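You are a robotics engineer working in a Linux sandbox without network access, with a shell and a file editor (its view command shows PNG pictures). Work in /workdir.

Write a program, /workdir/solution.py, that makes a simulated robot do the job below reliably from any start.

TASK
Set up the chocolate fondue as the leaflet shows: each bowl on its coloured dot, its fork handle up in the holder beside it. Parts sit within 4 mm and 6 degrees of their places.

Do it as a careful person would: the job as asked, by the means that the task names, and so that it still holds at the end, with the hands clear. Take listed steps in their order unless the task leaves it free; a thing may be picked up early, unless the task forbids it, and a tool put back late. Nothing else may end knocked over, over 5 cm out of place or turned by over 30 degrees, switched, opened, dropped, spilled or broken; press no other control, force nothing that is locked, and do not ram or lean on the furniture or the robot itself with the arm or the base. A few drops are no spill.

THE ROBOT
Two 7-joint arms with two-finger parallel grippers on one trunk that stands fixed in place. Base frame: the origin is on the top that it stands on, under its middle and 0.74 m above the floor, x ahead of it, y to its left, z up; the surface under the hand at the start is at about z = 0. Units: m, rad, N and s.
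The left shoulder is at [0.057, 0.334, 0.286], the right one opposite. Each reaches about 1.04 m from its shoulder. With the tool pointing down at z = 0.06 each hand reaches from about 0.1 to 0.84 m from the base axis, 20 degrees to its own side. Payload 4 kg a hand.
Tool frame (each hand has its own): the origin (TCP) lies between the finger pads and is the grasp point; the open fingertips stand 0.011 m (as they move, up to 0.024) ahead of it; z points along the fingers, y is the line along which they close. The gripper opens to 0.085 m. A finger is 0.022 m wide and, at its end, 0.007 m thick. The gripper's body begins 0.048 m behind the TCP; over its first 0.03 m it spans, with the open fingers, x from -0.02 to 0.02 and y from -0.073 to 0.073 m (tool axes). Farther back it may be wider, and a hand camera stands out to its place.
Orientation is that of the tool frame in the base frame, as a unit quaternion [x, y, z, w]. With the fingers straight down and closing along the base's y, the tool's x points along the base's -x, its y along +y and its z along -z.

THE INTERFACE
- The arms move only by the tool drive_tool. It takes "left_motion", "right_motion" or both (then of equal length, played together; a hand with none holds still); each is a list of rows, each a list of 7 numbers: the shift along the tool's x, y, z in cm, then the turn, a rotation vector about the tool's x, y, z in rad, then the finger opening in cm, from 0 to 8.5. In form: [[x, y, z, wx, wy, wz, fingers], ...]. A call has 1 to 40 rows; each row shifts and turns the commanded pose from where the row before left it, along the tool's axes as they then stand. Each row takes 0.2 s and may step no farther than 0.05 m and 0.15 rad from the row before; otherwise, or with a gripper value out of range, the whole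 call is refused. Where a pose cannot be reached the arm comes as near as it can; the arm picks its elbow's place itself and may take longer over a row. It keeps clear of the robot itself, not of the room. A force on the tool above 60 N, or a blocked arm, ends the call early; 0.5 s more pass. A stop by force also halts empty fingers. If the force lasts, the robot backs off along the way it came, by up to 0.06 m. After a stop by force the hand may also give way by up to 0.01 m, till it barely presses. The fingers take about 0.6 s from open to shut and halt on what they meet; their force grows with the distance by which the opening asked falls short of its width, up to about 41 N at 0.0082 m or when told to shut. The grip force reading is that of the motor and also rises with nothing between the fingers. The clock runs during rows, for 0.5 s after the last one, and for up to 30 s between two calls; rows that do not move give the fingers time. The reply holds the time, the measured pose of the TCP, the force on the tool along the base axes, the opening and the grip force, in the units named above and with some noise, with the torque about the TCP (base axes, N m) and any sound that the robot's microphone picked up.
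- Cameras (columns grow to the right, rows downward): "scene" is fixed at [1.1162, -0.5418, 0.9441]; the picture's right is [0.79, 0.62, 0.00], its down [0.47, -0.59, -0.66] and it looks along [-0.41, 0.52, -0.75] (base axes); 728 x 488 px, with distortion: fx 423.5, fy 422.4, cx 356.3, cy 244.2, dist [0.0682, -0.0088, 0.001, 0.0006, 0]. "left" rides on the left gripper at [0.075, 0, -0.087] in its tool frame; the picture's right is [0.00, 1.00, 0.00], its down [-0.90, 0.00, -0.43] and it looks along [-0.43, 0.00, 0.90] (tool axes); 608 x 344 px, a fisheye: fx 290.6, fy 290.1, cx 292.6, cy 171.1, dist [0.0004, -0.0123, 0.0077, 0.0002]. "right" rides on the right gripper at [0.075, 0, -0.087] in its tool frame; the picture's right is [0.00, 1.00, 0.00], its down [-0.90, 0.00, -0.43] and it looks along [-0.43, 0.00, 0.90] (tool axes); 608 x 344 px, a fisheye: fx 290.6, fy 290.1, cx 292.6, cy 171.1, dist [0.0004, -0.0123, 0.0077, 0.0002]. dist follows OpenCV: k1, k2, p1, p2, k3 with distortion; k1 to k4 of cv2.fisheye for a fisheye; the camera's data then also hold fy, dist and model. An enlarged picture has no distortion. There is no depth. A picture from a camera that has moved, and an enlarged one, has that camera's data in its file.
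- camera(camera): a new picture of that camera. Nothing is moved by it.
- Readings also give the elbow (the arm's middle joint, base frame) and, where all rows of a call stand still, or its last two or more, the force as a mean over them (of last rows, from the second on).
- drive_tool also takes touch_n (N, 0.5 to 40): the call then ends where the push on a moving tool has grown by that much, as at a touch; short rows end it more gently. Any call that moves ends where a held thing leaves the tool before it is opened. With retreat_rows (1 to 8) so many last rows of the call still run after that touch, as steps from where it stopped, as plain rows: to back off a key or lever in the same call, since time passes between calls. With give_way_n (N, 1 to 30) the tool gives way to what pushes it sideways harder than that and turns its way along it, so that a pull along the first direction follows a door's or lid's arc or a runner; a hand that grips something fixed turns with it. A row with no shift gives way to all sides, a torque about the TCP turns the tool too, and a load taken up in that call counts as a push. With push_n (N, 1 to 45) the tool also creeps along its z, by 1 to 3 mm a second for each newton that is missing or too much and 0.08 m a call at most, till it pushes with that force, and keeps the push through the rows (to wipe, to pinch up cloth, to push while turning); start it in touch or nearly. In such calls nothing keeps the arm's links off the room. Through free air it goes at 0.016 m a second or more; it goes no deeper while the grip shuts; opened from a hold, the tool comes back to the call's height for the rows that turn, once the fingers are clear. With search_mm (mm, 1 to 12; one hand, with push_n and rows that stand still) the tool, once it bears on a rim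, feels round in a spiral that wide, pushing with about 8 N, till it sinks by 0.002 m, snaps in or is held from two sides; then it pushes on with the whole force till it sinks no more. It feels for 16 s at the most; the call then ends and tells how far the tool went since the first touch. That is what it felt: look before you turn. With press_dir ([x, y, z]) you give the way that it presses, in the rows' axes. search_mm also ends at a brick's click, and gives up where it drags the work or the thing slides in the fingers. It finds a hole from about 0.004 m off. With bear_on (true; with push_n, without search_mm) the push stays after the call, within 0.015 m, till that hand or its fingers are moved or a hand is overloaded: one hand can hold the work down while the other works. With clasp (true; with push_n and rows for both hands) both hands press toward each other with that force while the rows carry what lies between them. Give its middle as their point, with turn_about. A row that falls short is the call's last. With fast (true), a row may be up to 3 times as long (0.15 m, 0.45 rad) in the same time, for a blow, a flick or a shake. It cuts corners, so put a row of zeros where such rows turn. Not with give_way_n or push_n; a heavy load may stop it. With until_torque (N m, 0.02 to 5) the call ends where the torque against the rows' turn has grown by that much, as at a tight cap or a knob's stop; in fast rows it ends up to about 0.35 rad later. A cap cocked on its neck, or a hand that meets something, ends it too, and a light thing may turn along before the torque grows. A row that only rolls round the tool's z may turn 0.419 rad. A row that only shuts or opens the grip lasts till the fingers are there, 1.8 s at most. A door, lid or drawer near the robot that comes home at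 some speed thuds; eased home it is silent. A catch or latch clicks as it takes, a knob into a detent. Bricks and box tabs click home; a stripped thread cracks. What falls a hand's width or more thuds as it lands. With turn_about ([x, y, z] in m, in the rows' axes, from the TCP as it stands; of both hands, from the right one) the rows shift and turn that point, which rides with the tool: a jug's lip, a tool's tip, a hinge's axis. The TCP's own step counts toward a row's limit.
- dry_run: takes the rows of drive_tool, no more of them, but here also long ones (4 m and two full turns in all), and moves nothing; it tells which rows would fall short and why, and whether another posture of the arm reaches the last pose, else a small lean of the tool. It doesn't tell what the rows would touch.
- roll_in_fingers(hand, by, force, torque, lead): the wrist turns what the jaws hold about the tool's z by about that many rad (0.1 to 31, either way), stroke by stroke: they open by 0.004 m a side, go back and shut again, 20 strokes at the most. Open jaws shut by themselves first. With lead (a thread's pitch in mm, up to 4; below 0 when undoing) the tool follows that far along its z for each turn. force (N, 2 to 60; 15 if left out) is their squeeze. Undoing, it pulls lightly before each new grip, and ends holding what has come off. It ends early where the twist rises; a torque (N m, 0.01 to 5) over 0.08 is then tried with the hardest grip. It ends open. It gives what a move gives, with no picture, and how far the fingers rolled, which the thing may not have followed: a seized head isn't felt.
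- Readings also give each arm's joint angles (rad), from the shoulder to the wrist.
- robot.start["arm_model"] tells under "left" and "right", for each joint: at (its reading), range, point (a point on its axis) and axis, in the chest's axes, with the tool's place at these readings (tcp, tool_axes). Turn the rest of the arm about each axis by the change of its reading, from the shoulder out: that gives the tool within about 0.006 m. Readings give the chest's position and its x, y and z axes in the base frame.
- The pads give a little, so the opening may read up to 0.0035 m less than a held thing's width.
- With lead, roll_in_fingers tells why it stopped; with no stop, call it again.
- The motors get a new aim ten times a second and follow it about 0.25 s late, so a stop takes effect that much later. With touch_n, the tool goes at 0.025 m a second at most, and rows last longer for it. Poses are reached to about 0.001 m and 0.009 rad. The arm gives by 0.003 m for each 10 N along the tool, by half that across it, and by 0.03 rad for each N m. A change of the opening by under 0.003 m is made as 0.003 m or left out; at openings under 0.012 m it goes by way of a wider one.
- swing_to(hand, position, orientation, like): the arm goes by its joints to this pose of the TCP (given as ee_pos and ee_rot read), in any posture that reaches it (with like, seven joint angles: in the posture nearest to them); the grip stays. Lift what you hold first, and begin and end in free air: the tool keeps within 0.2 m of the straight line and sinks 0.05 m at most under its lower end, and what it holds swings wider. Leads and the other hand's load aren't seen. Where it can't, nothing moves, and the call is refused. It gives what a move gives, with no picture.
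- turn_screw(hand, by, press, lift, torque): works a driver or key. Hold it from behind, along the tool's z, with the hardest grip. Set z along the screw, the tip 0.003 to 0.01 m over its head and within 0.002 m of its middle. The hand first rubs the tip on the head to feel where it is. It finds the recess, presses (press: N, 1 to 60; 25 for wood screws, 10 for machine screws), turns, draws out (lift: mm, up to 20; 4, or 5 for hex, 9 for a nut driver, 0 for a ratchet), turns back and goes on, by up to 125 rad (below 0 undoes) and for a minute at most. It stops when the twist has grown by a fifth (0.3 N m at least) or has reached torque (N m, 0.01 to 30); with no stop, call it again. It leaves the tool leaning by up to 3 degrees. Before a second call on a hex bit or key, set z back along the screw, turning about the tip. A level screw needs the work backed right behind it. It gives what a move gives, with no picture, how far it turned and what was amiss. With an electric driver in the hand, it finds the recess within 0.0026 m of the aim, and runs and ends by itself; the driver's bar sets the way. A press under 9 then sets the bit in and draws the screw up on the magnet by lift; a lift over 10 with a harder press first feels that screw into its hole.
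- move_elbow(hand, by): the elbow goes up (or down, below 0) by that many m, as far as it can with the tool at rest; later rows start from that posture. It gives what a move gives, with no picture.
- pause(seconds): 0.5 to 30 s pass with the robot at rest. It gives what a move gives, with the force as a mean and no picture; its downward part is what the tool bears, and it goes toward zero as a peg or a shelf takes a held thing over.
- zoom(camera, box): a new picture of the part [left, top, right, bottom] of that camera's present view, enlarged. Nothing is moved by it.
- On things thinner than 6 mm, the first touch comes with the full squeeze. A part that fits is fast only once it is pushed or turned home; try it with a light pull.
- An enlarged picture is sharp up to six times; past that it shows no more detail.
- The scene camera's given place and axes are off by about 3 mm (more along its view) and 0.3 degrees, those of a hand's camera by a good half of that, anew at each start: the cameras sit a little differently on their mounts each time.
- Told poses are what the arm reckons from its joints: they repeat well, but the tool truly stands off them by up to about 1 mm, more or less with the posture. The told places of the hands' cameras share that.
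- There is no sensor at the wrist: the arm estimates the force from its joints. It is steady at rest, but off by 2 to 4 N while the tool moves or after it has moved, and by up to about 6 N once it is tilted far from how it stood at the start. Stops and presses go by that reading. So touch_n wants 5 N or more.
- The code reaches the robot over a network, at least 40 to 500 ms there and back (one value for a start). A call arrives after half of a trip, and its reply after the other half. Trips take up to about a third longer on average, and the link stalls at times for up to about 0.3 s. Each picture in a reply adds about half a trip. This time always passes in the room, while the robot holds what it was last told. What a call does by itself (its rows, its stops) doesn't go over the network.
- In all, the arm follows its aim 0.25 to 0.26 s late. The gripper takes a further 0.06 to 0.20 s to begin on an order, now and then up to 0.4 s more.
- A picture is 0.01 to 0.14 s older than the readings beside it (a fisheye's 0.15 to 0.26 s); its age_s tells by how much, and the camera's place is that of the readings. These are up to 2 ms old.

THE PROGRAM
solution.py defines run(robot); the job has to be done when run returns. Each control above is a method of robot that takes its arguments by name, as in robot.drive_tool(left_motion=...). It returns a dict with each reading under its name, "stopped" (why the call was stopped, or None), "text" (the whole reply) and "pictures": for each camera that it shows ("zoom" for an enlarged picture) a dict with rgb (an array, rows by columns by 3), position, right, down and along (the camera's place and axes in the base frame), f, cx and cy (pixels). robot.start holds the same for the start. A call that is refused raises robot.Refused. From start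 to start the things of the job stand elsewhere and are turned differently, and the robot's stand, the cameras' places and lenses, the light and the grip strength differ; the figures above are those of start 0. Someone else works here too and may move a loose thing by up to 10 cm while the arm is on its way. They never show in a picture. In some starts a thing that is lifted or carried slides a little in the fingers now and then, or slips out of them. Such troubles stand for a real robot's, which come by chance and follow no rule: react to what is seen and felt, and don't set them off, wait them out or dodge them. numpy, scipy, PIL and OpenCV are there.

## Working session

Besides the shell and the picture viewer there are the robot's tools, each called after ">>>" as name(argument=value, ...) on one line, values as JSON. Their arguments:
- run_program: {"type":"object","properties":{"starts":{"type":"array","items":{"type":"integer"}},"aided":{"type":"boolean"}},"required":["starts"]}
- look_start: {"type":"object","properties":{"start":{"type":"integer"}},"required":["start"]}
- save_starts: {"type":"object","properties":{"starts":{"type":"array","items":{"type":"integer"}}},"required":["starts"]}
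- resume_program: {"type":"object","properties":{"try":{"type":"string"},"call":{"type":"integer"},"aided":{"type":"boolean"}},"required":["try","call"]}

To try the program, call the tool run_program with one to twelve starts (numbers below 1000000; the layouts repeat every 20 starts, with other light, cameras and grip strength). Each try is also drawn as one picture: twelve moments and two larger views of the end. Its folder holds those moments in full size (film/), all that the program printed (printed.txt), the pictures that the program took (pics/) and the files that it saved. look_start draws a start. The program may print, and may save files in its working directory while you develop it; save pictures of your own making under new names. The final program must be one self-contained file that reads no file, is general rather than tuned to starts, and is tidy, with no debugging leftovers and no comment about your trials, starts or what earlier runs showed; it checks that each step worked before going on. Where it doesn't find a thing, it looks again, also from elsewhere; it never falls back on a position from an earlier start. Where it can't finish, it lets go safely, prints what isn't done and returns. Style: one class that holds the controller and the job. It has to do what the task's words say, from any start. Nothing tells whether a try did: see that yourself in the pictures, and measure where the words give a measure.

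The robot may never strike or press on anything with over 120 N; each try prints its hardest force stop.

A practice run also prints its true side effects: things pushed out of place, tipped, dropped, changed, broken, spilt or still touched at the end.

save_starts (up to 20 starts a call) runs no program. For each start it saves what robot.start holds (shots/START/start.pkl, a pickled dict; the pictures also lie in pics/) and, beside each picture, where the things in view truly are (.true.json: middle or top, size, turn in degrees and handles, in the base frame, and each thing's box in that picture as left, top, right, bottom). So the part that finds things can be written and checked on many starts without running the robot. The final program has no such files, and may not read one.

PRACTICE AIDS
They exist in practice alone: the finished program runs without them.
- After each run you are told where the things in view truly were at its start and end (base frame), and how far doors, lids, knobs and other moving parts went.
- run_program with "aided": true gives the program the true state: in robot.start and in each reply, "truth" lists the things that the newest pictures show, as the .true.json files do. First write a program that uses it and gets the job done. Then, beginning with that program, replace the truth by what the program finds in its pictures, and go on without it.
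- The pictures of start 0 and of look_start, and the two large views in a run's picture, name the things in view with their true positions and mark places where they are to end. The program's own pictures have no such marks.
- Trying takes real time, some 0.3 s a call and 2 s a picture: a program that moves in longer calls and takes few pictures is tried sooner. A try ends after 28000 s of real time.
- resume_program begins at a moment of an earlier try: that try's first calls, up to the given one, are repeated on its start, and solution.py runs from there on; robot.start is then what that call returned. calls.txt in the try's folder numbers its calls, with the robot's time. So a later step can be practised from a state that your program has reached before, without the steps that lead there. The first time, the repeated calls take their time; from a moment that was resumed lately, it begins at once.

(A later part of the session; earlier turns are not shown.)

```bash
cd /workdir && sed -n 470,915p src/e_job.py
```

```text
        A lying leg is judged by its outline alone, since the ground may be as dark as it is.
        """
        shape, pose = SHAPES[name], self.pose[name]
        find = self.measure(name, [view], pose, leeway(shape, pose, 0.002, 0.001, 0.006, 0.025))
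        if is_seen(dict(find, paint=1) if shape is LEG and pose[2, 2] < 0.7 else find):
            self.pose[name] = find["pose"]
            return True
        return None if find["shown"] < 0.6 else False

    # ------------------------------------------------------------ picking

    def place_of(self, name):
        """The poses in which a part is in its place."""
        return self.pose["board"] @ PARTS[name]["place"] @ PARTS[name]["turns"]

    def crowding(self, hand, name, moves):
        """A cost for each series of tool poses that has the fingers around a part, both open and shut."""
        cost = self.awkwardness(hand, moves).max(-1)
        in_reach = np.isfinite(cost)
        gap, shut = (self.clearance(hand, moves[in_reach], PARTS[name][key], name).min(-1) for key in ("opening", "width"))
        free = (gap > -1.5 * MM) & (shut > -2.5 * MM)
        cost[in_reach] += np.where(free, 3 * np.exp(-gap / 0.003) + np.exp(-gap / 0.015), np.inf)
        return cost

    def placing_moves(self, name, places):
        """The tool poses that belong to putting a part in at some tool poses, from the one above it on."""
        moves = [along(2, up) @ places for up in (PARTS[name]["depth"] + SAG + 0.008, 0.02, 0)]
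        if name in FORKS:
            leaning, behind, _ = fork_moves(places, self.place_of(name)[0, :3, 3])
            return np.stack([*moves, leaning, drawn_back(leaning), behind], -3)
        return np.stack([*moves, drawn_back(places)], -3)

    def placing_costs(self, hand, name, styles):
        """The moves that put a part in its place and their costs, by the part's turn and the grip's style."""
        moves = self.placing_moves(name, self.place_of(name)[:, None] @ PARTS[name]["grips"])
        cost = np.full(moves.shape[:2], np.inf)
        cost[:, styles] = self.crowding(hand, name, moves[:, styles])
        return moves, cost

    def picking_costs(self, hand, name, pose):
        """The same for taking a part from a pose."""
        part = PARTS[name]
        picks = pose @ part["turns"][:, None] @ part["grips"]
        moves = np.stack([picks @ along(2, -HOVER), picks @ along(2, -0.02), picks, along(2, LIFT) @ picks], -3)
        askew = abs(picks[..., 2, 1])
        cost = np.where((askew < 0.55) & (picks[..., 2, 2] < -0.55), part["costs"] + 15 * askew, np.inf)
        usable = np.isfinite(cost)
        cost[usable] += self.crowding(hand, name, moves[usable])
        usable = np.isfinite(cost)
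        cost[usable] += np.where(self.clearance(hand, moves[usable, 0], FULL_OPENING) > 0.004, 0, np.inf)
        return moves, cost

    def plan_pick(self, hand, name, room, most):
        """A grip on a part and the way to it, or None.

        The part can be put in its place from that grip at no more than the given cost, if one is given.
        """
        moves, cost = self.picking_costs(hand, name, self.pose[name])
        usable = np.isfinite(cost)
        if not usable.any():
            return None
        cost[usable] += self.effort(hand, moves[usable, 0])
        cost += 2 * self.grips_tried.get((hand, name), 0)
        if most:
            places, place_cost = self.placing_costs(hand, name, np.isfinite(cost).any(0))
            place_cost[place_cost > most] = np.inf
            cost += place_cost.min(0)
        for turn, style in zip(*np.unravel_index(cheapest(cost, 12), cost.shape)):
            if not most or any(self.can_go_on(hand, angles, end, room)
                               for end in places[cheapest(place_cost[:, style], 8), style]
                               for angles in postures(self.arm[hand], end[0])):
                way = self.route(hand, moves[turn, style], room, 1.0 if room == ROOM else np.inf)
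                if way:
                    return turn, style, way
        return None

    def reach_for(self, name):
        """Bring a hand over a part and see that it is there. Gives the hand and the grip."""
        for _ in range(4):
            if name in self.missed or name not in self.pose:
                self.find(name)
            first = self.nearer_hand(middle_of(SHAPES[name], self.pose[name]))
            hands = sorted((first, OTHER[first]), key=lambda hand: np.sum(self.grips_tried.get((hand, name), 0)) // 2)
            demands = (ROOM, 3.5), (ROOM, np.inf), (ROOM / 3, np.inf), (ROOM / 3, None)
            for (room, most), hand in itertools.product(demands, hands):
                self.park(OTHER[hand])
                self.raise_elbow(hand)
                plan = self.plan_pick(hand, name, room, most)
                if plan:
                    break
            else:
                self.missed.add(name)
                raise RuntimeError(f"there is no room to grip the {name}")
            turn, style, way = plan
            self.go(hand, way)
            self.set_fingers(hand, FULL_OPENING)
            middle = middle_of(SHAPES[name], self.pose[name])
            view = self.picture(hand, middle, 0.12)
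            near = [other for other in PARTS if other in self.pose and other not in self.done | self.missed
                    and length(middle_of(SHAPES[other], self.pose[other]) - middle) < 0.12]
            seen = {other: self.still_there(other, view) for other in near}
            gone = [other for other in near if seen[other] is False or other == name and not seen[other]]
            if not gone:
                self.grips_tried.setdefault((hand, name), np.zeros(len(PARTS[name]["grips"])))[style] += 1
                return hand, PARTS[name]["turns"][turn] @ PARTS[name]["grips"][style]
            self.missed.update(gone)
            views = self.survey(hand, middle * [1, 1, 0] + [0, 0, 0.02])
            for other in [kit[0] for kit in KITS.values() if name in kit] + gone:
                self.spot(other, views, middle)
        raise RuntimeError(f"the {name} doesn't stay where it was seen")

    def take(self, name):
        """Close a hand on a part. Tells which hand."""
        part = PARTS[name]
        hand, held_at = self.reach_for(name)
        goal = self.pose[name] @ held_at
        self.set_fingers(hand, part["opening"])
        blocked = self.straight(hand, goal @ along(2, -0.03)) or any(
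            self.straight(hand, goal @ along(2, -back), 0.004, touch_n=9) for back in (0.012, 0))
        if not blocked or apart(self.tool[hand], goal)[0] < 0.002:
            self.set_fingers(hand, part["squeeze"])
        if abs(self.width[hand] - part["width"]) > 0.004:
            self.missed.add(name)
            raise RuntimeError(f"the fingers didn't close on the {name}")
        self.grasp[name] = invert(goal) @ self.pose.pop(name)
        self.held[hand] = name
        return hand

    def rise(self, hand, height):
        self.straight(hand, along(2, height) @ self.tool[hand], 0.012)

    # ------------------------------------------------------------ placing

    def watch(self, hand, name, points, views):
        """Add a close picture of some points of a part, from a new side."""
        tall = name in FORKS or name == self.held[OTHER[hand]]
        self.go_and_look(hand, points, 0.27 if tall else 0.2, views, name, tall)
        views.append(self.picture(hand, points.mean(0), 0.12 if tall else 0.1))

    def measure_held(self, hand, name, mouth, from_outside):
        """See how the part sits in the fingers, and the board below it. Tells whether both were there.

        The hand's own camera doesn't see a fork's foot, and can't tell a leg's slide from its lean.
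        """
        shape, pose, views = SHAPES[name], self.held_pose(hand), []
        foot = apply(invert(self.mount[hand]), self.grasp[name][None, :3, 3])[0]
        from_outside = from_outside or foot[1] > 0.25 * foot[2]
        if from_outside:
            height = min(shape["high"][2], 0.1) / MM
            points = np.vstack([apply(pose, rod(0, height, 5) * MM), [mouth] * 2, mouth - [0, 0, 0.01]])
            for _ in range(2):
                self.watch(OTHER[hand], name, points, views)
            spread = np.array([0.003, 0.002, 0.002, 0.03, 0.04, 0.015])
        else:
            views.append(self.picture(hand, pose[:3, 3], 0.07 + shape["high"][0]))
            droop = 0.04 if name in ("ring", "pot") else 0.012
            spread = np.array([0.002, 0.0007, 0.002, droop, 0.03, droop])
        stayed = self.measure_board(views)
        if name in FORKS:
            self.line_up(name, views)
        wide = np.maximum(2 * spread, [0.01, 0, 0.012, 0, 0.15, 0])
        find = self.locate(name, views, pose, spread, wide, self.tool[hand] @ along(2, 0.015))
        seen = find["edge"] > 0.52 and (from_outside or shape is not LEG or apart(pose, find["pose"])[0] < 0.003)
        if seen:
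            self.grasp[name] = invert(self.tool[hand]) @ find["pose"]
        return stayed and seen

    def carry(self, hand, name):
        """Bring the part over its place. Tells by which of its turns it goes in."""
        moves = self.placing_moves(name, self.place_of(name) @ invert(self.grasp[name]))
        order = cheapest(self.crowding(hand, name, moves) + self.effort(hand, moves[:, 0]), 8)
        return order[self.travel(hand, moves[order])]

    def lower(self, hand, goal, heights, force):
        """Go down to some heights over a tool pose, one after the other, until something is touched."""
        return any(self.straight(hand, along(2, height) @ goal, 0.003, touch_n=force) for height in heights)

    def put(self, hand, name):
        """Bring the held part into its place."""
        depth, unseen, failures, turn = PARTS[name]["depth"], 0, 0, self.carry(hand, name)
        for _ in range(9):
            expected = self.place_of(name)[turn] @ invert(self.grasp[name])
            mouth = self.place_of(name)[turn][:3, 3] + [0, 0, depth]
            if not self.measure_held(hand, name, mouth, (unseen + failures // 2) % 2):
                unseen += 1
                turn = self.carry(hand, name)
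                continue
            goal = self.place_of(name)[turn] @ invert(self.grasp[name])
            distance, angle = apart(expected, goal)
            if distance > 0.008 or angle > 0.1:
                turn = self.carry(hand, name)
                continue
            last = 0.008 if name in FORKS else -0.009
            self.lower(hand, goal, [depth + 0.014, depth + 0.008, depth + 0.004, last], min(8 + 2 * failures, 12))
            if self.tool[hand][2, 3] < goal[2, 3] + (0.016 if name in FORKS else min(0.45 * depth, 0.004)):
                return goal
            failures += 1
            self.rise(hand, goal[2, 3] + depth + SAG - self.tool[hand][2, 3])
        raise RuntimeError(f"the {name} doesn't go into its place")

    def stand_fork(self, hand, name, goal):
        """Let a fork go so that it leans toward the hand; a level hand then eases it upright with shut fingertips."""
        leaning, behind, upright = fork_moves(goal, (goal @ self.grasp[name])[:3, 3])
        self.straight(hand, along(2, 0.004) @ leaning, 0.003)
        self.lower(hand, leaning, [-0.008], 8)
        self.let_go(hand)
        if goal[2, 2] < -0.4:
            return
        self.facing[name] = heading(upright[:3, 3] - behind[:3, 3])
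        self.straight(hand, behind, 0.01)
        self.set_fingers(hand, 0)
        self.straight(hand, upright, 0.003)
        self.pose[name] = self.place_of(name)[0]
        self.straight(hand, drawn_back(upright), 0.01)

    def easing_way(self, name):
        """The way in which to ease a fork: square to the flat of its head, and against its lean."""
        pose = self.pose[name]
        lean, toward = length(pose[:2, 2]), heading(pose[:3, 2])
        head = (pose @ along(2, 31 * MM) - self.place_of(name)[0])[:3, 3] @ toward
        facing = self.facing.get(name, toward)
        if 0.055 < lean < 0.105 and head < 1.6 * MM:
            facing = np.cross([0, 0, 1], toward) if abs(facing @ toward) > 0.7 else facing
        elif lean > 0.085:
            facing = toward
        self.facing[name] = facing
        return -facing if facing @ toward > 0 else facing

    def right_fork(self, name):
        """Ease a fork that leans in its holder upright with the insides of the open fingers. Tells which hand."""
        self.rightings[name] += 1
        way = self.easing_way(name)
        bearing, play = np.arctan2(way[1], way[0]) + np.pi / 2, 9 * MM
        grips = np.array([grip(160, 12, tilt, 0, bearing, flip) for tilt in np.arange(-4, 5) * 0.3 for flip in (0, np.pi)])
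        around = rigid(self.pose[name][:3, 3] + self.pose[name][:3, 2] * [0.16, 0.16, 0]) @ grips
        pushes = rigid(np.outer([1.5 * MM - FORK_LEANING - play, FORK_UPRIGHT + play, FORK_UPRIGHT], way)) @ grips[:, None]
        moves = np.concatenate([around[:, None] @ along(2, [-0.045, 0]), rigid(self.place_of(name)[0, :3, 3]) @ pushes], 1)
        first = self.nearer_hand(self.pose[name][:3, 3])
        for hand in (first, OTHER[first]):
            self.park(OTHER[hand])
            order = cheapest(self.crowding(hand, name, moves) + self.effort(hand, moves[:, 0]), 8)
            if len(order):
                break
        choice = order[self.travel(hand, moves[order])]
        self.set_fingers(hand, FULL_OPENING)
        if not self.measure_board([self.picture(hand, self.place_of(name)[0, :3, 3] + [0, 0, 0.03], 0.13)]):
            raise RuntimeError("the board is not where it was")
        self.set_fingers(hand, 0.012 + 2 * play)
        if self.straight(hand, around[choice], 0.005, touch_n=7):
            raise RuntimeError(f"the fingers don't go around the {name}")
        for push in pushes[choice]:
            self.straight(hand, rigid(self.place_of(name)[0, :3, 3]) @ push, 0.003)
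        self.pose[name] = self.place_of(name)[0]
        self.straight(hand, self.tool[hand] @ along(2, -0.045), 0.01)
        return hand

    def let_go(self, hand):
        """Open the fingers as far as what is between them needs, and draw them back."""
        name, opening = self.held[hand], min(max(self.opening[hand], self.width[hand] + 0.006), FULL_OPENING)
        if name:
            self.pose[name], self.held[hand] = self.held_pose(hand), None
            opening = PARTS[name]["opening"] + 0.012 * (self.tool[hand][2, 2] > -0.5)
        self.set_fingers(hand, opening)
        self.straight(hand, drawn_back(self.tool[hand]), 0.012)

    def misfit(self, name):
        """How far the middle of a part is from its place, and by how much it leans."""
        off = invert(self.place_of(name)) @ self.pose[name]
        off = off[np.argmin(length(turn_of(off)))]
        middle = np.array([0, 0, SHAPES[name]["high"][2] / 2])
        shift = apply(off, middle[None])[0] - middle
        return length(shift * [1, 1, 0.4 if name in FORKS else 1]), np.arccos(min(off[2, 2], 1))

    def is_placed(self, name):
        distance, lean = self.misfit(name)
        if name in FORKS:
            ease = np.clip((self.rightings[name] - 1) / 4, 0, 1)
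            return lean < 0.025 + 0.025 * ease and distance < 0.0032 + 0.0008 * ease
        return lean < 0.07 and distance < 0.0035

    def locate_standing(self, name, views, pose):
        """Fit a part that is thought to stand in its place; a fork may lean any way in its holder."""
        shape = SHAPES[name]
        if name in FORKS:
            poses = self.place_of(name)[0] @ fork_leans()
            pose = poses[np.argmax(sum(rate(shape, views, poses, 0.002)[:2]))]
        spread, wide = leeway(shape, pose, 0.002, 0.002, 0.03, 0.03), leeway(shape, pose, 0.007, 0.004, 0.12, 0.3)
        return self.locate(name, views, pose, spread, wide, pose @ along(2, PARTS[name]["depth"]))

    def check(self, hand, name):
        """Look from two or three sides whether a part stands in its place."""
        views = []
        for count in (1, 2, 3):
            self.watch(hand, name, apply(self.pose[name], SHAPES[name]["edges"][::8, :3]), views)
            if count == 1:
                continue
            self.measure_board(views)
            if name in FORKS:
                self.line_up(name, views)
            find = self.locate_standing(name, views, self.pose[name])
            if is_seen(find):
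                self.pose[name] = find["pose"]
                if self.is_placed(name):
                    return
        if not is_seen(find):
            self.missed.add(name)
        raise RuntimeError(f"the {name} doesn't stand in its place")

    # ------------------------------------------------------------ the job

    def stopovers(self, hand):
        """Tool poses that set the held part on a free spot of the table or a tray: upright, or else on its side."""
        name = self.held[hand]
        grasp, balls = self.grasp[name], PARTS[name]["balls"]
        upright = wrap(np.pi - np.arctan2(grasp[0, 2], grasp[2, 2]))
        most = 0 if name in FORKS else 0.55 if SHAPES[name] is LEG else 0.95
        lean = upright if abs(upright) < most else upright - np.sign(upright) * np.pi / 2
        tool = DOWN @ about(1, lean)
        centres, fingers = apply(tool @ grasp, balls[:, :3]), hand_balls(PARTS[name]["width"])
        height = max(*(balls[:, 3] - centres[:, 2]), *(fingers[:, 3] - apply(tool, fingers[:, :3])[:, 2]))
        tool = rigid([*-centres[:, :2].mean(0), height]) @ tool
        spots = np.array([[x, y, 0.005] for x in np.linspace(-0.22, 0.14, 7) for y in np.linspace(-0.39, 0.39, 14)])
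        tools = (self.row @ rigid(spots)[:, None] @ about(2, full_turn(8)) @ tool).reshape(-1, 4, 4)
        centres = apply(along(2, 0.023) @ tools @ grasp, balls[:, :3])
        gap = (gaps(self.keep_out[1:] + self.solids(hand), centres) - balls[:, 3]).min(-1)
        free = (gap > 0.02) & (apply(invert(self.row), centres)[..., 0].max(-1) < 0.17)
        tools, gap = tools[free], gap[free]
        cost = self.crowding(hand, name, np.stack([along(2, LIFT) @ tools, tools], 1)) + self.effort(hand, tools) - 20 * gap
        return tools[cheapest(cost, 30)]

    def set_down(self, hand):
        """Put the held part on the table, to be taken anew with a better grip; with no way there, straight down."""
        name = self.held[hand]
        self.withdraw(OTHER[hand])
        goals, every = self.stopovers(hand), np.ones(len(PARTS[name]["grips"]), bool)
        placing = self.placing_costs(hand, name, every)[1].min(0)
        cost = [(self.picking_costs(hand, name, goal @ self.grasp[name])[1] + placing).min() for goal in goals]
        goals = goals[cheapest(np.minimum(cost, 30) + 0.05 * np.arange(len(goals)), 8)]
        self.seek_way(hand, np.stack([along(2, LIFT) @ goals, goals], 1))
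        self.lower(hand, self.tool[hand], [-self.tool[hand][2, 3]], 8)
        self.let_go(hand)
        self.missed.add(name)

    def recover(self):
        """Put down what is held, and draw the hands out of the work."""
        for hand in HANDS:
            if self.held[hand]:
                self.set_down(hand)
            elif self.clearance(hand, self.tool[hand][None])[0] < 0.004:
                self.let_go(hand)

    def attempt(self, what, step, times):
        """Try a step until it works. Tells whether it did."""
        for _ in range(times):
            try:
                self.recover()
                step()
                return True
            except (RuntimeError, self.robot.Refused) as trouble:
                print(f"{what}: {trouble}")
        return False

    def map_room(self):
        """Find the board and the leaflet behind it, and with them the room that the arms may use."""
        self.find("board")
        if "leaflet" in self.pose:
            return
        board = self.pose["board"]
        away = board[:3, 0] * np.sign(board[:3, 0] @ board[:3, 3])
        self.row = rigid([*board[:2, 3], 0], [0, 0, np.arctan2(away[1], away[0])])
        backdrop, foot = self.row @ along(0, -0.1) @ LEAFLET_REST, self.row @ along(0, -0.16)
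        self.keep_out = [(TABLE, np.eye(4)), (TABLE_ENDS, self.row), (BACKDROP, backdrop)]
        first = self.nearer_hand(board[:3, 3])
        for hand in (first, OTHER[first]):
            self.park(OTHER[hand])
            views = self.survey(hand, (backdrop @ rigid([0.07, 0, 0.005]))[:3, 3])
            find = self.measure("leaflet", views, foot @ LEAFLET_REST, [0.025, 0.08, 0.002, 0.003, 0.005, 0.12], foot)
            if is_seen(find) and find["edge"] > 0.7:
                self.pose["leaflet"] = find["pose"]
                self.keep_out.pop()
                return

    def get_ready(self):
        self.map_room()
        for hand in HANDS:
            self.park(OTHER[hand])
            self.raise_elbow(hand)
            self.calibrate(hand)
            point = apply(self.row, np.array([[0.07, 0.33 * SIDE[hand], 0.02]]))[0]
            views = self.survey(hand, point)
            for name in KITS[hand]:
                self.spot(name, views, point, astray=False)

    def install(self, name):
        """Bring a part to its place, unless it seems to be there already, and check it."""
        if name in self.missed or name not in self.pose:
            self.find(name)
        if self.is_placed(name):
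            hand = self.nearer_hand(self.pose[name][:3, 3])
            self.park(OTHER[hand])
        elif name in FORKS and apart(self.place_of(name)[0], self.pose[name])[0] < 0.008:
            hand = self.right_fork(name)
        else:
            hand = self.take(name)
            self.rise(hand, LIFT)
            goal = self.put(hand, name)
            if name in FORKS:
                self.stand_fork(hand, name, goal)
                hand = OTHER[hand]
            else:
                self.let_go(hand)
        self.check(hand, name)
        self.done.add(name)

    def install_all(self):
        """Install the parts in their order. The forks begin on the right, as the hand reaches in from the left."""
        forks = sorted(FORKS, key=lambda name: self.place_of(name)[0, :3, 3] @ self.row[:3, :3] @ [-0.1, 1, 0])
        for name in [name for name in PARTS if name not in FORKS] + forks:
            if name not in self.done and self.done.issuperset(PARTS[name]["needs"]):
                self.attempt(name, lambda: self.install(name), 10 if name in FORKS else 7)

    def review(self):
        """Look over the board once more, and count as undone what may have left its place since."""
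        self.park("left")
        views = self.survey("right", self.pose["board"][:3, 3] + [0, 0, 0.06], 0.38)
        self.measure_board(views)
        for name in self.done.intersection(list(PARTS)[5:]):
            find = self.locate_standing(name, views, self.pose[name])
            distance = length(middle_of(SHAPES[name], find["pose"]) - middle_of(SHAPES[name], self.pose[name]))
            if find["shown"] > 0.5 and (not is_seen(find) or distance > 0.003):
                self.done.remove(name)

    def work(self):
        if self.attempt("getting ready", self.get_ready, 3):
            self.install_all()
            self.attempt("looking it over", self.review, 2)
            self.install_all()
        for hand in HANDS:
            self.attempt(f"clearing the {hand} hand", lambda: self.park(hand), 3)
        undone = [name for name in PARTS if name not in self.done]
        print("Not done: " + ", ".join(undone) if undone else "The fondue is set up.")


def run(robot):
    Fondue(robot).work()
```

```bash
cd /workdir && cat src/d_parts.py; grep -n "def is_seen" -A8 src/b_vision.py; grep -n "def fit(" -A48 src/b_vision.py
```

```text
# ---------------------------------------------------------------- the parts and their places

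def grip(height, ahead, lean=0.0, offset=0.0, bearing=0.0, flip=0.0):
    """A tool pose in a part's axes; the pads touch at a height and offset, so many mm ahead of the TCP."""
    touch = about(2, bearing) @ rigid([0, offset * MM, height * MM]) @ about(2, flip)
    return touch @ DOWN @ about(1, lean) @ along(2, -ahead * MM)


def lying_grip(height, past, lean, width, **more):
    """A grip on a lying part, with the fingertips so many mm below its axis."""
    slant = abs(np.pi / 2 - abs(lean))
    return grip(height, fingertip(width * MM) / MM - (past - 11 * np.sin(slant)) / np.cos(slant), lean, **more)


def make_part(shape, place, depth, width, opening, grips, squeeze=0, turns=24, needs=()):
    """A part with its place on the board, how deep it goes in there, and its grips, each with a cost."""
    return dict(shape=shape, place=rigid(np.multiply(place, MM)), depth=depth * MM, width=width * MM,
                opening=opening * MM, squeeze=squeeze * MM, turns=about(2, full_turn(turns)), needs=needs,
                grips=np.array([pose for pose, _ in grips]), costs=np.array([cost for _, cost in grips]),
                balls=tube_balls(shape["tubes"]))


def make_parts():
    """The parts in the leaflet's order."""
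    slants, flips = (-1.5, -1.15, -0.8, 0.8, 1.15, 1.5), (0, np.pi)
    parts = {"tealight": make_part(
        TEALIGHT, (0, 0, BOARD_TOP), 6, 37.5, 52, squeeze=32, grips=[(grip(12, 18.5), 0)]
        + [(grip(12, 20, lean), 1) for lean in (-0.17, 0.17)] + [(lying_grip(13, 4, lean, 38), 4) for lean in slants])}
    legs = ["leg 1", "leg 2", "leg 3"]
    for name, at in zip(legs, SOCKETS):
        parts[name] = make_part(
            LEG, (*at, BOARD_TOP), 16, 12, 21, grips=[(grip(62, 11, lean), 3 * abs(lean)) for lean in (0, -0.17, 0.17, -0.35)]
            + [(lying_grip(height, past, lean, 12), cost + abs(lean - 0.8) + (height > 70))
               for height in (73, 66, 59, 52, 45, 38, 29, 20, 11, 3) for past, cost in ((4, 4), (1.5, 5.5)) for lean in slants])
    parts["ring"] = make_part(
        RING, (0, 0, 93), 12, 7.3, 26, turns=3, needs=legs, grips=[
            (grip(5, 20.5, lean, 44.6, np.radians(bearing - 90), flip), 6 * abs(lean) + abs(bearing) / 50)
            for bearing in (-22.5, -7.5, 7.5, 22.5) for flip in flips for lean in (0, -0.1, 0.1)])
    parts["pot"] = make_part(
        POT, (0, 0, 74), 28, 9, 28, needs=["ring"],
        grips=[(grip(50, 12, lean, 44, 0, flip), 8 * abs(lean)) for flip in flips for lean in (0, -0.17, 0.17)]
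        + [(lying_grip(54, 10, lean, 9, offset=44, flip=flip), 4) for lean in slants for flip in flips])
    for colour, at in DOTS.items():
        parts[colour + " bowl"] = make_part(
            bowl_shape(colour), (*at, BOARD_TOP), 5, 56, 68, squeeze=49,
            grips=[(grip(24, 9, lean), 2 * abs(lean)) for lean in (0, -0.17, 0.17, -0.35)]
            + [(lying_grip(24, 9, lean, 56), 4) for lean in slants])
    for colour, at in HOLDERS.items():
        parts[colour + " fork"] = make_part(
            fork_shape(colour), (*at, BOARD_TOP), 45, 11.7, 18, turns=48,
            grips=[(lying_grip(min(height, 168 - 22 * slant), past, np.pi / 2 - slant, 12),
                    cost + 2 * abs(slant - 0.07) + 3 * (abs(slant) > 0.2))
                   for height, past, cost in ((161, 5.5, 0), (140, 5.5, 0.5), (120, 5.5, 1), (140, 2.5, 4))
                   for slant in (-0.7, -0.3, -0.12, 0, 0.12, 0.3, 0.5, 0.85)]
            + [(grip(152, 14, lean), 3.7) for lean in (0.45, 0.75)])
    return parts


PARTS = make_parts()
FORKS = [colour + " fork" for colour in HOLDERS]
SHAPES = {"board": BOARD, "leaflet": LEAFLET, "pot tray": POT_TRAY, "fork tray": FORK_TRAY,
          **{name: part["shape"] for name, part in PARTS.items()}}
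KITS = {"right": ["pot tray", *list(PARTS)[:6]], "left": ["fork tray", *list(PARTS)[6:]]}

# A fork has play in its holder. Left alone, it leans by 7 degrees toward a flat side of its head, with its
# foot against the opposite wall. Eased over to that wall, it stays upright. It can also lean edgewise, by less.
FORK_FACING = -0.26      # the flat side's heading, from that of the fingers that took the fork from its rests
FORK_LEANING = 17 * MM   # how far the handle stands from the holder's axis when it leans
FORK_UPRIGHT = 3.2 * MM  # and how far to the other side it is eased


def fork_leans():
    """A fork's poses in its holder, from its place; the less deep it is caught, the more it can lean."""
    ticks = np.linspace(-0.8, 0.8, 41)
    x, y, depths = np.reshape(np.meshgrid(ticks, ticks, [12, 23, 34, 45]), (3, -1))
    poses = rigid([0, 0, 45 * MM], np.c_[x, y, 0 * x]) @ along(2, -depths * MM)
    return poses[depths * np.hypot(x, y) < 9]


def fork_moves(goals, foot):
    """From tool poses that hold a fork upright: where it is let go leaning, and where the push begins and ends."""
    ahead = heading(goals[..., :3, 2])
    leaning = rigid(foot + 1.5 * MM * ahead, 0.087 * np.cross(ahead, [0, 0, 1])) @ rigid(-foot) @ goals
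    square = rigid(foot, [0, 0, FORK_FACING]) @ rigid(-foot) @ goals
    square[..., 2, 3] = foot[2] + 155 * MM
    facing = heading(square[..., :3, 2])
    return leaning, *(rigid((shift - 11.5 * MM) * facing) @ square for shift in (-FORK_LEANING - 7 * MM, FORK_UPRIGHT))


# Room that is kept free. The trays and the board stand in a row; its axes are the board's, with x away from the robot.
# Other people's things lie at the table's ends. All of the room behind the board is shunned until the leaflet is seen.
TALLEST = 272
TABLE = make_solid(boxes=[(0, 0, -200, 2000, 2000, 200)])
TABLE_ENDS = make_solid(boxes=[box for side in (-1, 1) for box in (
    (0, side * 850, 0, 600, 300, 70), (-340, side * 830, 0, 260, 300, TALLEST))])
BACKDROP = make_solid(boxes=[(-0.57 * back, 0, -20 - back, 155, 330, 20) for back in (0, 40, 80)])
POLE = make_solid([(0, 0, 0, 25, 0, 1000), (0, 0, 0, 70, 0, 140)])
235:def is_seen(find):
236-    return find["edge"] > 0.55 and find["paint"] > 0.3 and find["shown"] > 0.3
237-
238-
239-def scan(shape, view, rest, turns, point, half=0.22):
240-    """Search around a point for a shape in a resting pose, turned any of some ways; likely poses, best first."""
241-    step = float(np.clip(0.06 * (shape["high"] - shape["low"])[:2].min(), 4 * MM, 10 * MM))
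242-    ticks = np.arange(-half, half + step / 2, step)
243-    grid = np.stack(np.meshgrid(point[0] + ticks, point[1] + ticks, [0.0]), -1).reshape(-1, 3)
214:def fit(shape, views, guess, spread, pivot=None):
215-    """The pose near a guess that agrees best with the pictures: a coarse round, then a fine one about the best."""
216-    spread, guess = np.asarray(spread, float), squared(guess)
217-    pivot = guess @ along(2, shape["middle"]) if pivot is None else squared(pivot)
218-    random, best = np.random.default_rng(0), np.zeros(6)
219-    for size in (spread, np.minimum(spread, [0.002] * 3 + [0.04] * 3)):
220-        reach = max(0.3 * size[:3].max(), 0.015 * size[3:].max(), 0.7 * MM)
221-        tries = 4000 if reach > 2 * MM else 600
222-        changes = random.normal(size=(tries, 6)) * size * np.where(np.arange(tries) < tries / 3, 0.35, 1)[:, None]
223-        changes = best + changes
224-        edge, paint, _ = rate(shape, views, moved(guess, pivot, changes), 0.6 * reach)
225-        starts = np.vstack([best, changes[np.argsort(-edge - 0.4 * paint)[:13]]])
226-        changes = np.vstack([best, settle(shape, views, guess, pivot, starts, spread, reach)])
227-        edge, paint, shown = rate(shape, views, moved(guess, pivot, changes))
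228-        score = edge + 0.4 * paint - 0.003 * ((changes / np.maximum(spread, 1e-9)) ** 2).sum(1)
229-        top = 1 + np.argmax(score[1:])
230-        best = changes[top]
231-    return dict(pose=moved(guess, pivot, best), edge=edge[top], paint=paint[top], score=score[top],
232-                shown=shown[top].max(), sides=(shown[top] > 0.25).sum())
233-
234-
235-def is_seen(find):
236-    return find["edge"] > 0.55 and find["paint"] > 0.3 and find["shown"] > 0.3
237-
238-
239-def scan(shape, view, rest, turns, point, half=0.22):
240-    """Search around a point for a shape in a resting pose, turned any of some ways; likely poses, best first."""
241-    step = float(np.clip(0.06 * (shape["high"] - shape["low"])[:2].min(), 4 * MM, 10 * MM))
242-    ticks = np.arange(-half, half + step / 2, step)
243-    grid = np.stack(np.meshgrid(point[0] + ticks, point[1] + ticks, [0.0]), -1).reshape(-1, 3)
244-    centre = middle_of(shape, rest)
245-    rest = rigid([-centre[0], -centre[1], 0]) @ rest
246-    grid = grid[cells(view, pixels(view, apply(invert(view["pose"]), grid + [0, 0, centre[2]])))[2]]
247-    pool, paints = [], []
248-    for turned in about(2, turns) @ rest:
249-        poses = np.tile(turned, (len(grid), 1, 1))
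250-        poses[:, :3, 3] += grid
251-        paint = paint_score(shape, view, poses)
252-        keep = np.argsort(-paint)[:3000 // len(turns) + 40]
253-        pool.append(poses[keep[paint[keep] > 0.15]])
254-        paints.append(paint[keep[paint[keep] > 0.15]])
255-    pool, paints = np.concatenate(pool), np.concatenate(paints)
256-    if not len(pool):
257-        return []
258-    pool = pool[np.argsort(-edge_score(shape, view, pool, 0.6 * step)[0] - 0.6 * paints)]
259-    starts = distinct(shape, pool[:600], 1.9 * step, 40)
260-    pivots = rigid(middle_of(shape, starts))
261-    spread = np.array([0.01, 0.01, 0.002, 0.003, 0.003, 0.1])
262-    poses = moved(starts, pivots, settle(shape, [view], starts, pivots, np.zeros((len(starts), 6)), spread, step))
```

```bash
cd /workdir && n=$(grep -n "LODGE red" runs/040_start2/log.txt | head -1 | cut -d: -f1); sed -n "$n,$((n+75))p" runs/040_start2/log.txt | cut -c1-200
```

```text
 844.2 #389 LODGE red fork
 845.3 #390    drive l 1  [571.0, -80.0, 210.0] err [-0.2, -2.3, 1.1] 0.010 w30.3 F [-2.7, -0.2, -0.1] 
 846.9 #391    drive l 5  [575.0, -54.0, 225.0] err [-0.3, 0.4, 0.4] 0.003 w30.3 F [-3.4, -1.5, -0.3] 
 846.9 #391 CHECK right red fork
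 849.2 #392    drive r 8  [560.0, -130.0, 332.0] err [-0.2, -0.5, -0.2] 0.004 w85.3 F [1.4, 0.8, -0.5] 
 854.4 #394    drive r 22  [433.0, -34.0, 259.0] err [-0.7, -0.8, -0.4] 0.002 w85.3 F [1.5, 1.3, -0.2] [1.7, 0.5, 0.6, 1.9, 0.9, 0.9, -2.2]
 854.4 #395   m254 board [81, 82] e0.62 p0.40 s0.44 d [0.4, -0.1, 0.4] [0.0, -0.0, -0.0] err[0.5, 0.4, -0.7] tilt 0
 854.4 #395   holder 81 e0.67 s0.90 [0.3, 0.1, 0.1]
 854.4 #395   holder 82 e0.86 s0.85 [-0.0, -0.1, 0.0]
 854.4 #395   m255 red fork [81, 82] e0.78 p0.43 s0.99 d [-0.5, -2.2, -1.6] [-1.2, -0.0, -0.1] err[-0.9, -0.7, 1.4] tilt 22
 861.5 #396    drive r 26  [497.0, -141.0, 310.0] err [0.6, 0.4, -0.3] 0.005 w85.3 F [0.1, -0.2, 0.1] [1.0, 0.1, 0.8, 2.0, -0.6, 0.6, -2.2]
 861.5 #397   m256 board [81, 82, 83] e0.58 p0.34 s0.43 d [-0.3, 0.0, 0.3] [-0.0, -0.0, 0.1] err[0.2, 0.4, -0.4] tilt 0
 861.5 #397   holder 81 e0.66 s0.86 [0.2, -0.1, -0.0]
 861.5 #397   holder 82 e0.90 s0.86 [0.1, -0.1, 0.0]
 861.5 #397   holder 83 e0.82 s0.75 [-0.1, 0.3, 0.1]
 861.5 #397   m257 red fork [81, 82, 83] e0.83 p0.43 s0.99 d [-0.5, -2.1, -2.1] [-1.1, 0.1, -0.0] err[-0.9, -0.6, 1.2] tilt 22
 861.5 #397 PRINT red fork: the red fork doesn't stand in its place
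 861.5 #397 INSTALL red fork
 861.5 #397 TAKE red fork
 866.8 #398    drive l 16  [419.0, 421.0, 318.0] err [-0.8, 0.8, -2.0] 0.011 w30.3 F [-0.7, -0.7, 1.5] [-0.3, 0.2, -0.0, 1.6, -0.0, 1.3, 1.8]
 866.8 #398    elbow left [-0.28, 0.16, -0.02, 1.65, -0.0, 1.34, 1.82]
 867.7 #399    elbow right [0.99, 0.08, 0.82, 1.98, -0.58, 0.64, -2.24]
 867.7 #399  plan right red fork 0.015 3.5 1.8s (np.int64(11), np.int64(32))
 872.8 #400    drive r 14  [572.0, -86.0, 274.0] err [0.1, -0.6, -1.1] 0.003 w85.3 F [0.9, 1.7, -0.8] 
 872.8 #401   m258 red fork [84] e0.37 p0.48 s0.98 d [-0.5, 4.0, 1.6] [0.2, 0.1, 0.1] err[-1.2, 3.2, 2.7] tilt 22
 875.2 #402    drive r 7  [570.0, -89.0, 221.0] err [-0.3, 0.4, 0.2] 0.004 w85.3 F [0.1, 1.3, -0.9] 
 880.4 #404    drive r 22  [577.0, -76.0, 221.0] err [-0.5, 0.4, 0.1] 0.006 w85.3 F [-0.5, 2.6, 0.1] [0.5, 0.7, 0.0, 1.1, -0.0, 1.3, 0.6]
 880.4 #405   m259 fork tray [85, 86] e0.28 p0.38 s0.71 d [-0.0, 0.5, 4.4] [0.3, -0.3, 1.5] 
 880.4 #405   m260 fork tray [85, 86] e0.55 p0.30 s0.33 d [-1.6, 3.2, 5.4] [-0.5, 1.3, -0.1] 
 880.4 #405   m261 fork tray [85, 86] e0.00 p0.23 s0.15 d [-0.5, -0.9, 0.5] [0.1, -0.0, 0.2] 
 880.4 #405   m262 fork tray [85, 86] e0.60 p0.80 s0.53 d [-2.6, -0.7, -0.3] [-0.1, 0.1, 0.4] 
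 880.4 #405   m263 fork tray [85, 86] e0.38 p0.77 s0.77 d [-1.4, 5.3, -8.4] [1.3, -0.4, 1.5] 
 880.4 #405   m264 fork tray [85, 86] e0.37 p0.33 s0.64 d [0.9, 3.7, -0.6] [-0.4, 0.4, 0.1] 
 880.4 #405   m265 fork tray [85, 86] e0.35 p0.47 s0.76 d [0.8, -4.6, -4.6] [-1.9, 0.5, 2.5] 
 880.4 #405  spot fork tray 0.9216608837371264 2.3s [588.5, -273.9, -0.0]
 880.4 #405   m266 red fork [85, 86] e0.69 p0.71 s0.99 d [0.5, -1.3, -2.5] [-0.9, -0.3, -0.2] err[-0.5, 0.0, 0.7] tilt 22
 880.4 #405   m267 red fork [85, 86] e0.72 p0.71 s0.99 d [1.1, -1.9, -2.7] [-1.2, -0.5, -0.3] err[-0.3, -0.2, 0.5] tilt 22
 880.4 #405   m268 red fork [85, 86] e0.00 p0.22 s0.00 d [0.0, 0.0, -0.0] [-0.0, -0.0, -0.0] err[-61.3, 94.3, -119.1] tilt 22
 880.4 #405   m269 red fork [85, 86] e0.00 p0.23 s0.00 d [0.0, 0.0, -0.0] [-0.0, -0.0, -0.0] err[-53.0, 55.7, -119.2] tilt 22
 880.4 #405   m270 red fork [85, 86] e0.00 p0.15 s0.00 d [-0.0, 0.0, 0.0] [0.0, -0.0, -0.0] err[-35.5, 155.0, -119.1] tilt 22
 880.4 #405   m271 red fork [85, 86] e0.60 p0.23 s0.44 d [-8.3, 0.6, 2.3] [-0.2, 0.0, -1.7] err[-84.9, -61.7, -117.1] tilt 22
 880.4 #405   m272 red fork [85, 86] e0.18 p0.23 s0.67 d [-1.6, 0.4, 1.3] [-0.0, -0.0, 0.5] err[-45.7, 108.9, -102.8] tilt 22
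 880.4 #405   m273 red fork [85, 86] e0.23 p0.38 s0.56 d [-5.6, -15.7, 5.6] [0.2, 0.6, 3.7] err[-95.1, 7.1, -99.4] tilt 22
 880.4 #405   m274 red fork [85, 86] e0.35 p0.46 s0.30 d [16.5, -6.7, -6.6] [-0.5, -1.6, 0.4] err[-78.5, 0.9, -103.5] tilt 22
 880.4 #405   m275 red fork [85, 86] e0.30 p0.41 s0.45 d [-2.7, 4.6, -1.6] [-0.2, -0.9, -1.5] err[-81.9, 3.4, -103.7] tilt 22
 880.4 #405   m276 red fork [85, 86] e0.21 p0.24 s0.55 d [-3.4, -1.7, 1.4] [-0.0, -0.0, 0.3] err[-41.6, 60.4, -102.9] tilt 22
 880.4 #405   m277 red fork [85, 86] e0.40 p0.29 s0.83 d [-3.3, -6.4, 5.9] [-0.3, 0.1, -0.7] err[-76.9, -70.9, -98.7] tilt 22
 880.4 #405   m278 red fork [85, 86] e0.18 p0.11 s0.43 d [0.8, -0.3, -0.2] [0.0, -0.0, 1.0] err[-21.7, -36.5, -119.2] tilt 22
 880.4 #405   m279 red fork [85, 86] e0.48 p0.19 s0.66 d [4.5, -0.9, -0.6] [0.3, -0.0, 1.9] err[-100.3, -241.1, -119.2] tilt 22
 880.4 #405   m280 red fork [85, 86] e0.42 p0.22 s0.86 d [-4.7, 0.7, 2.1] [0.3, -0.0, 0.8] err[-96.1, -214.5, -116.5] tilt 22
 880.4 #405   m281 red fork [85, 86] e0.41 p0.21 s0.63 d [1.6, 4.5, 3.6] [-0.1, -0.2, 1.0] err[8.6, -65.7, -115.7] tilt 22
 880.4 #405   m282 red fork [85, 86] e0.20 p0.18 s0.72 d [0.2, -0.2, 0.6] [-0.0, 0.0, -0.1] err[-19.5, -31.1, -103.4] tilt 22
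 880.4 #405   m283 red fork [85, 86] e0.46 p0.26 s0.99 d [3.6, -0.6, -0.5] [0.1, -0.0, 1.2] err[-93.1, -229.6, -104.3] tilt 22
 880.4 #405   m284 red fork [85, 86] e0.45 p0.26 s0.99 d [-3.9, 1.7, 0.6] [0.3, -0.1, 1.0] err[-89.1, -200.1, -102.8] tilt 22
 880.4 #405   m285 red fork [85, 86] e0.23 p0.32 s0.99 d [3.5, -2.5, 0.9] [-0.1, 0.0, -1.6] err[-39.8, -106.7, -102.9] tilt 22
 880.4 #405  spot red fork 0.973430912316744 5.5s [579.6, -33.1, 49.5]
 880.4 #405    elbow right [0.46, 0.7, 0.01, 1.13, -0.01, 1.31, 0.6]
 880.4 #405  plan right red fork 0.015 3.5 1.8s (np.int64(35), np.int64(32))
 893.3 #406    drive r 13  [561.0, -152.0, 246.0] err [0.8, -0.8, -0.3] 0.006 w85.3 F [2.7, -0.6, 0.0] 
 893.3 #407   m286 red fork [87] e0.44 p0.46 s0.99 d [0.2, 0.7, 0.3] [0.1, 0.1, 0.1] err[-0.1, 0.5, 0.9] tilt 22
 895.7 #408    drive r 7  [560.0, -161.0, 204.0] err [0.2, 0.5, 0.1] 0.002 w85.3 F [2.2, 0.6, 0.4] 
 898.8 #410    drive r 12  [562.0, -16.0, 210.0] err [-0.3, 0.1, -0.2] 0.003 w85.3 F [1.8, 1.5, -0.3] 
 898.8 #411   m287 fork tray [88, 89] e0.56 p0.91 s0.69 d [-0.8, -0.2, -2.3] [-0.8, 0.3, 0.0] 
 898.8 #411   m288 fork tray [88, 89] e0.41 p0.57 s0.72 d [-1.8, 0.6, -1.9] [-0.8, -0.1, -0.7] 
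 898.8 #411   m289 fork tray [88, 89] e0.32 p0.66 s0.77 d [-3.1, -1.9, -4.8] [-0.8, 0.8, 1.2] 
 898.8 #411   m290 fork tray [88, 89] e0.42 p0.70 s0.92 d [11.8, -0.8, 2.1] [-0.9, -1.8, 0.1] 
 898.8 #411  spot fork tray 0.920716573191722 1.3s [591.1, -273.2, -1.8]
 898.8 #411   m291 red fork [88, 89] e0.61 p0.58 s0.99 d [-1.3, 0.5, -0.8] [-0.7, 0.2, 0.0] err[-1.6, 1.5, 2.3] tilt 22
 898.8 #411   m292 red fork [88, 89] e0.61 p0.57 s0.99 d [-0.9, -2.0, -3.1] [-0.8, 0.2, 0.0] err[-1.2, -0.9, -0.0] tilt 22
 898.8 #411   m293 red fork [88, 89] e0.00 p0.23 s0.00 d [0.0, -0.0, 0.0] [-0.0, -0.0, 0.0] err[-39.7, 35.8, -119.0] tilt 22
 898.8 #411   m294 red fork [88, 89] e0.00 p0.19 s0.00 d [0.0, 0.0, -0.0] [-0.0, 0.0, -0.0] err[-38.2, 57.9, -118.9] tilt 22
 898.8 #411   m295 red fork [88, 89] e0.20 p0.36 s0.08 d [0.2, 0.3, 0.1] [0.0, 0.0, 0.1] err[-27.2, 33.5, -119.0] tilt 22
 898.8 #411   m296 red fork [88, 89] e0.27 p0.15 s0.24 d [0.8, -1.0, -1.9] [-0.1, 0.1, -0.1] err[-173.9, 200.8, -120.7] tilt 22
 898.8 #411   m297 red fork [88, 89] e0.64 p0.42 s0.64 d [0.4, 0.3, -0.8] [0.1, -0.0, -0.6] err[-36.0, 36.3, -105.2] tilt 22
 898.8 #411   m298 red fork [88, 89] e0.43 p0.34 s0.35 d [-4.1, -1.4, -0.5] [-0.0, -0.0, 1.4] err[-39.2, 52.9, -104.7] tilt 22
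 898.8 #411   m299 red fork [88, 89] e0.17 p0.28 s0.15 d [0.6, -0.2, -0.6] [-0.0, 0.0, -0.1] err[-204.5, 223.5, -104.3] tilt 22
```

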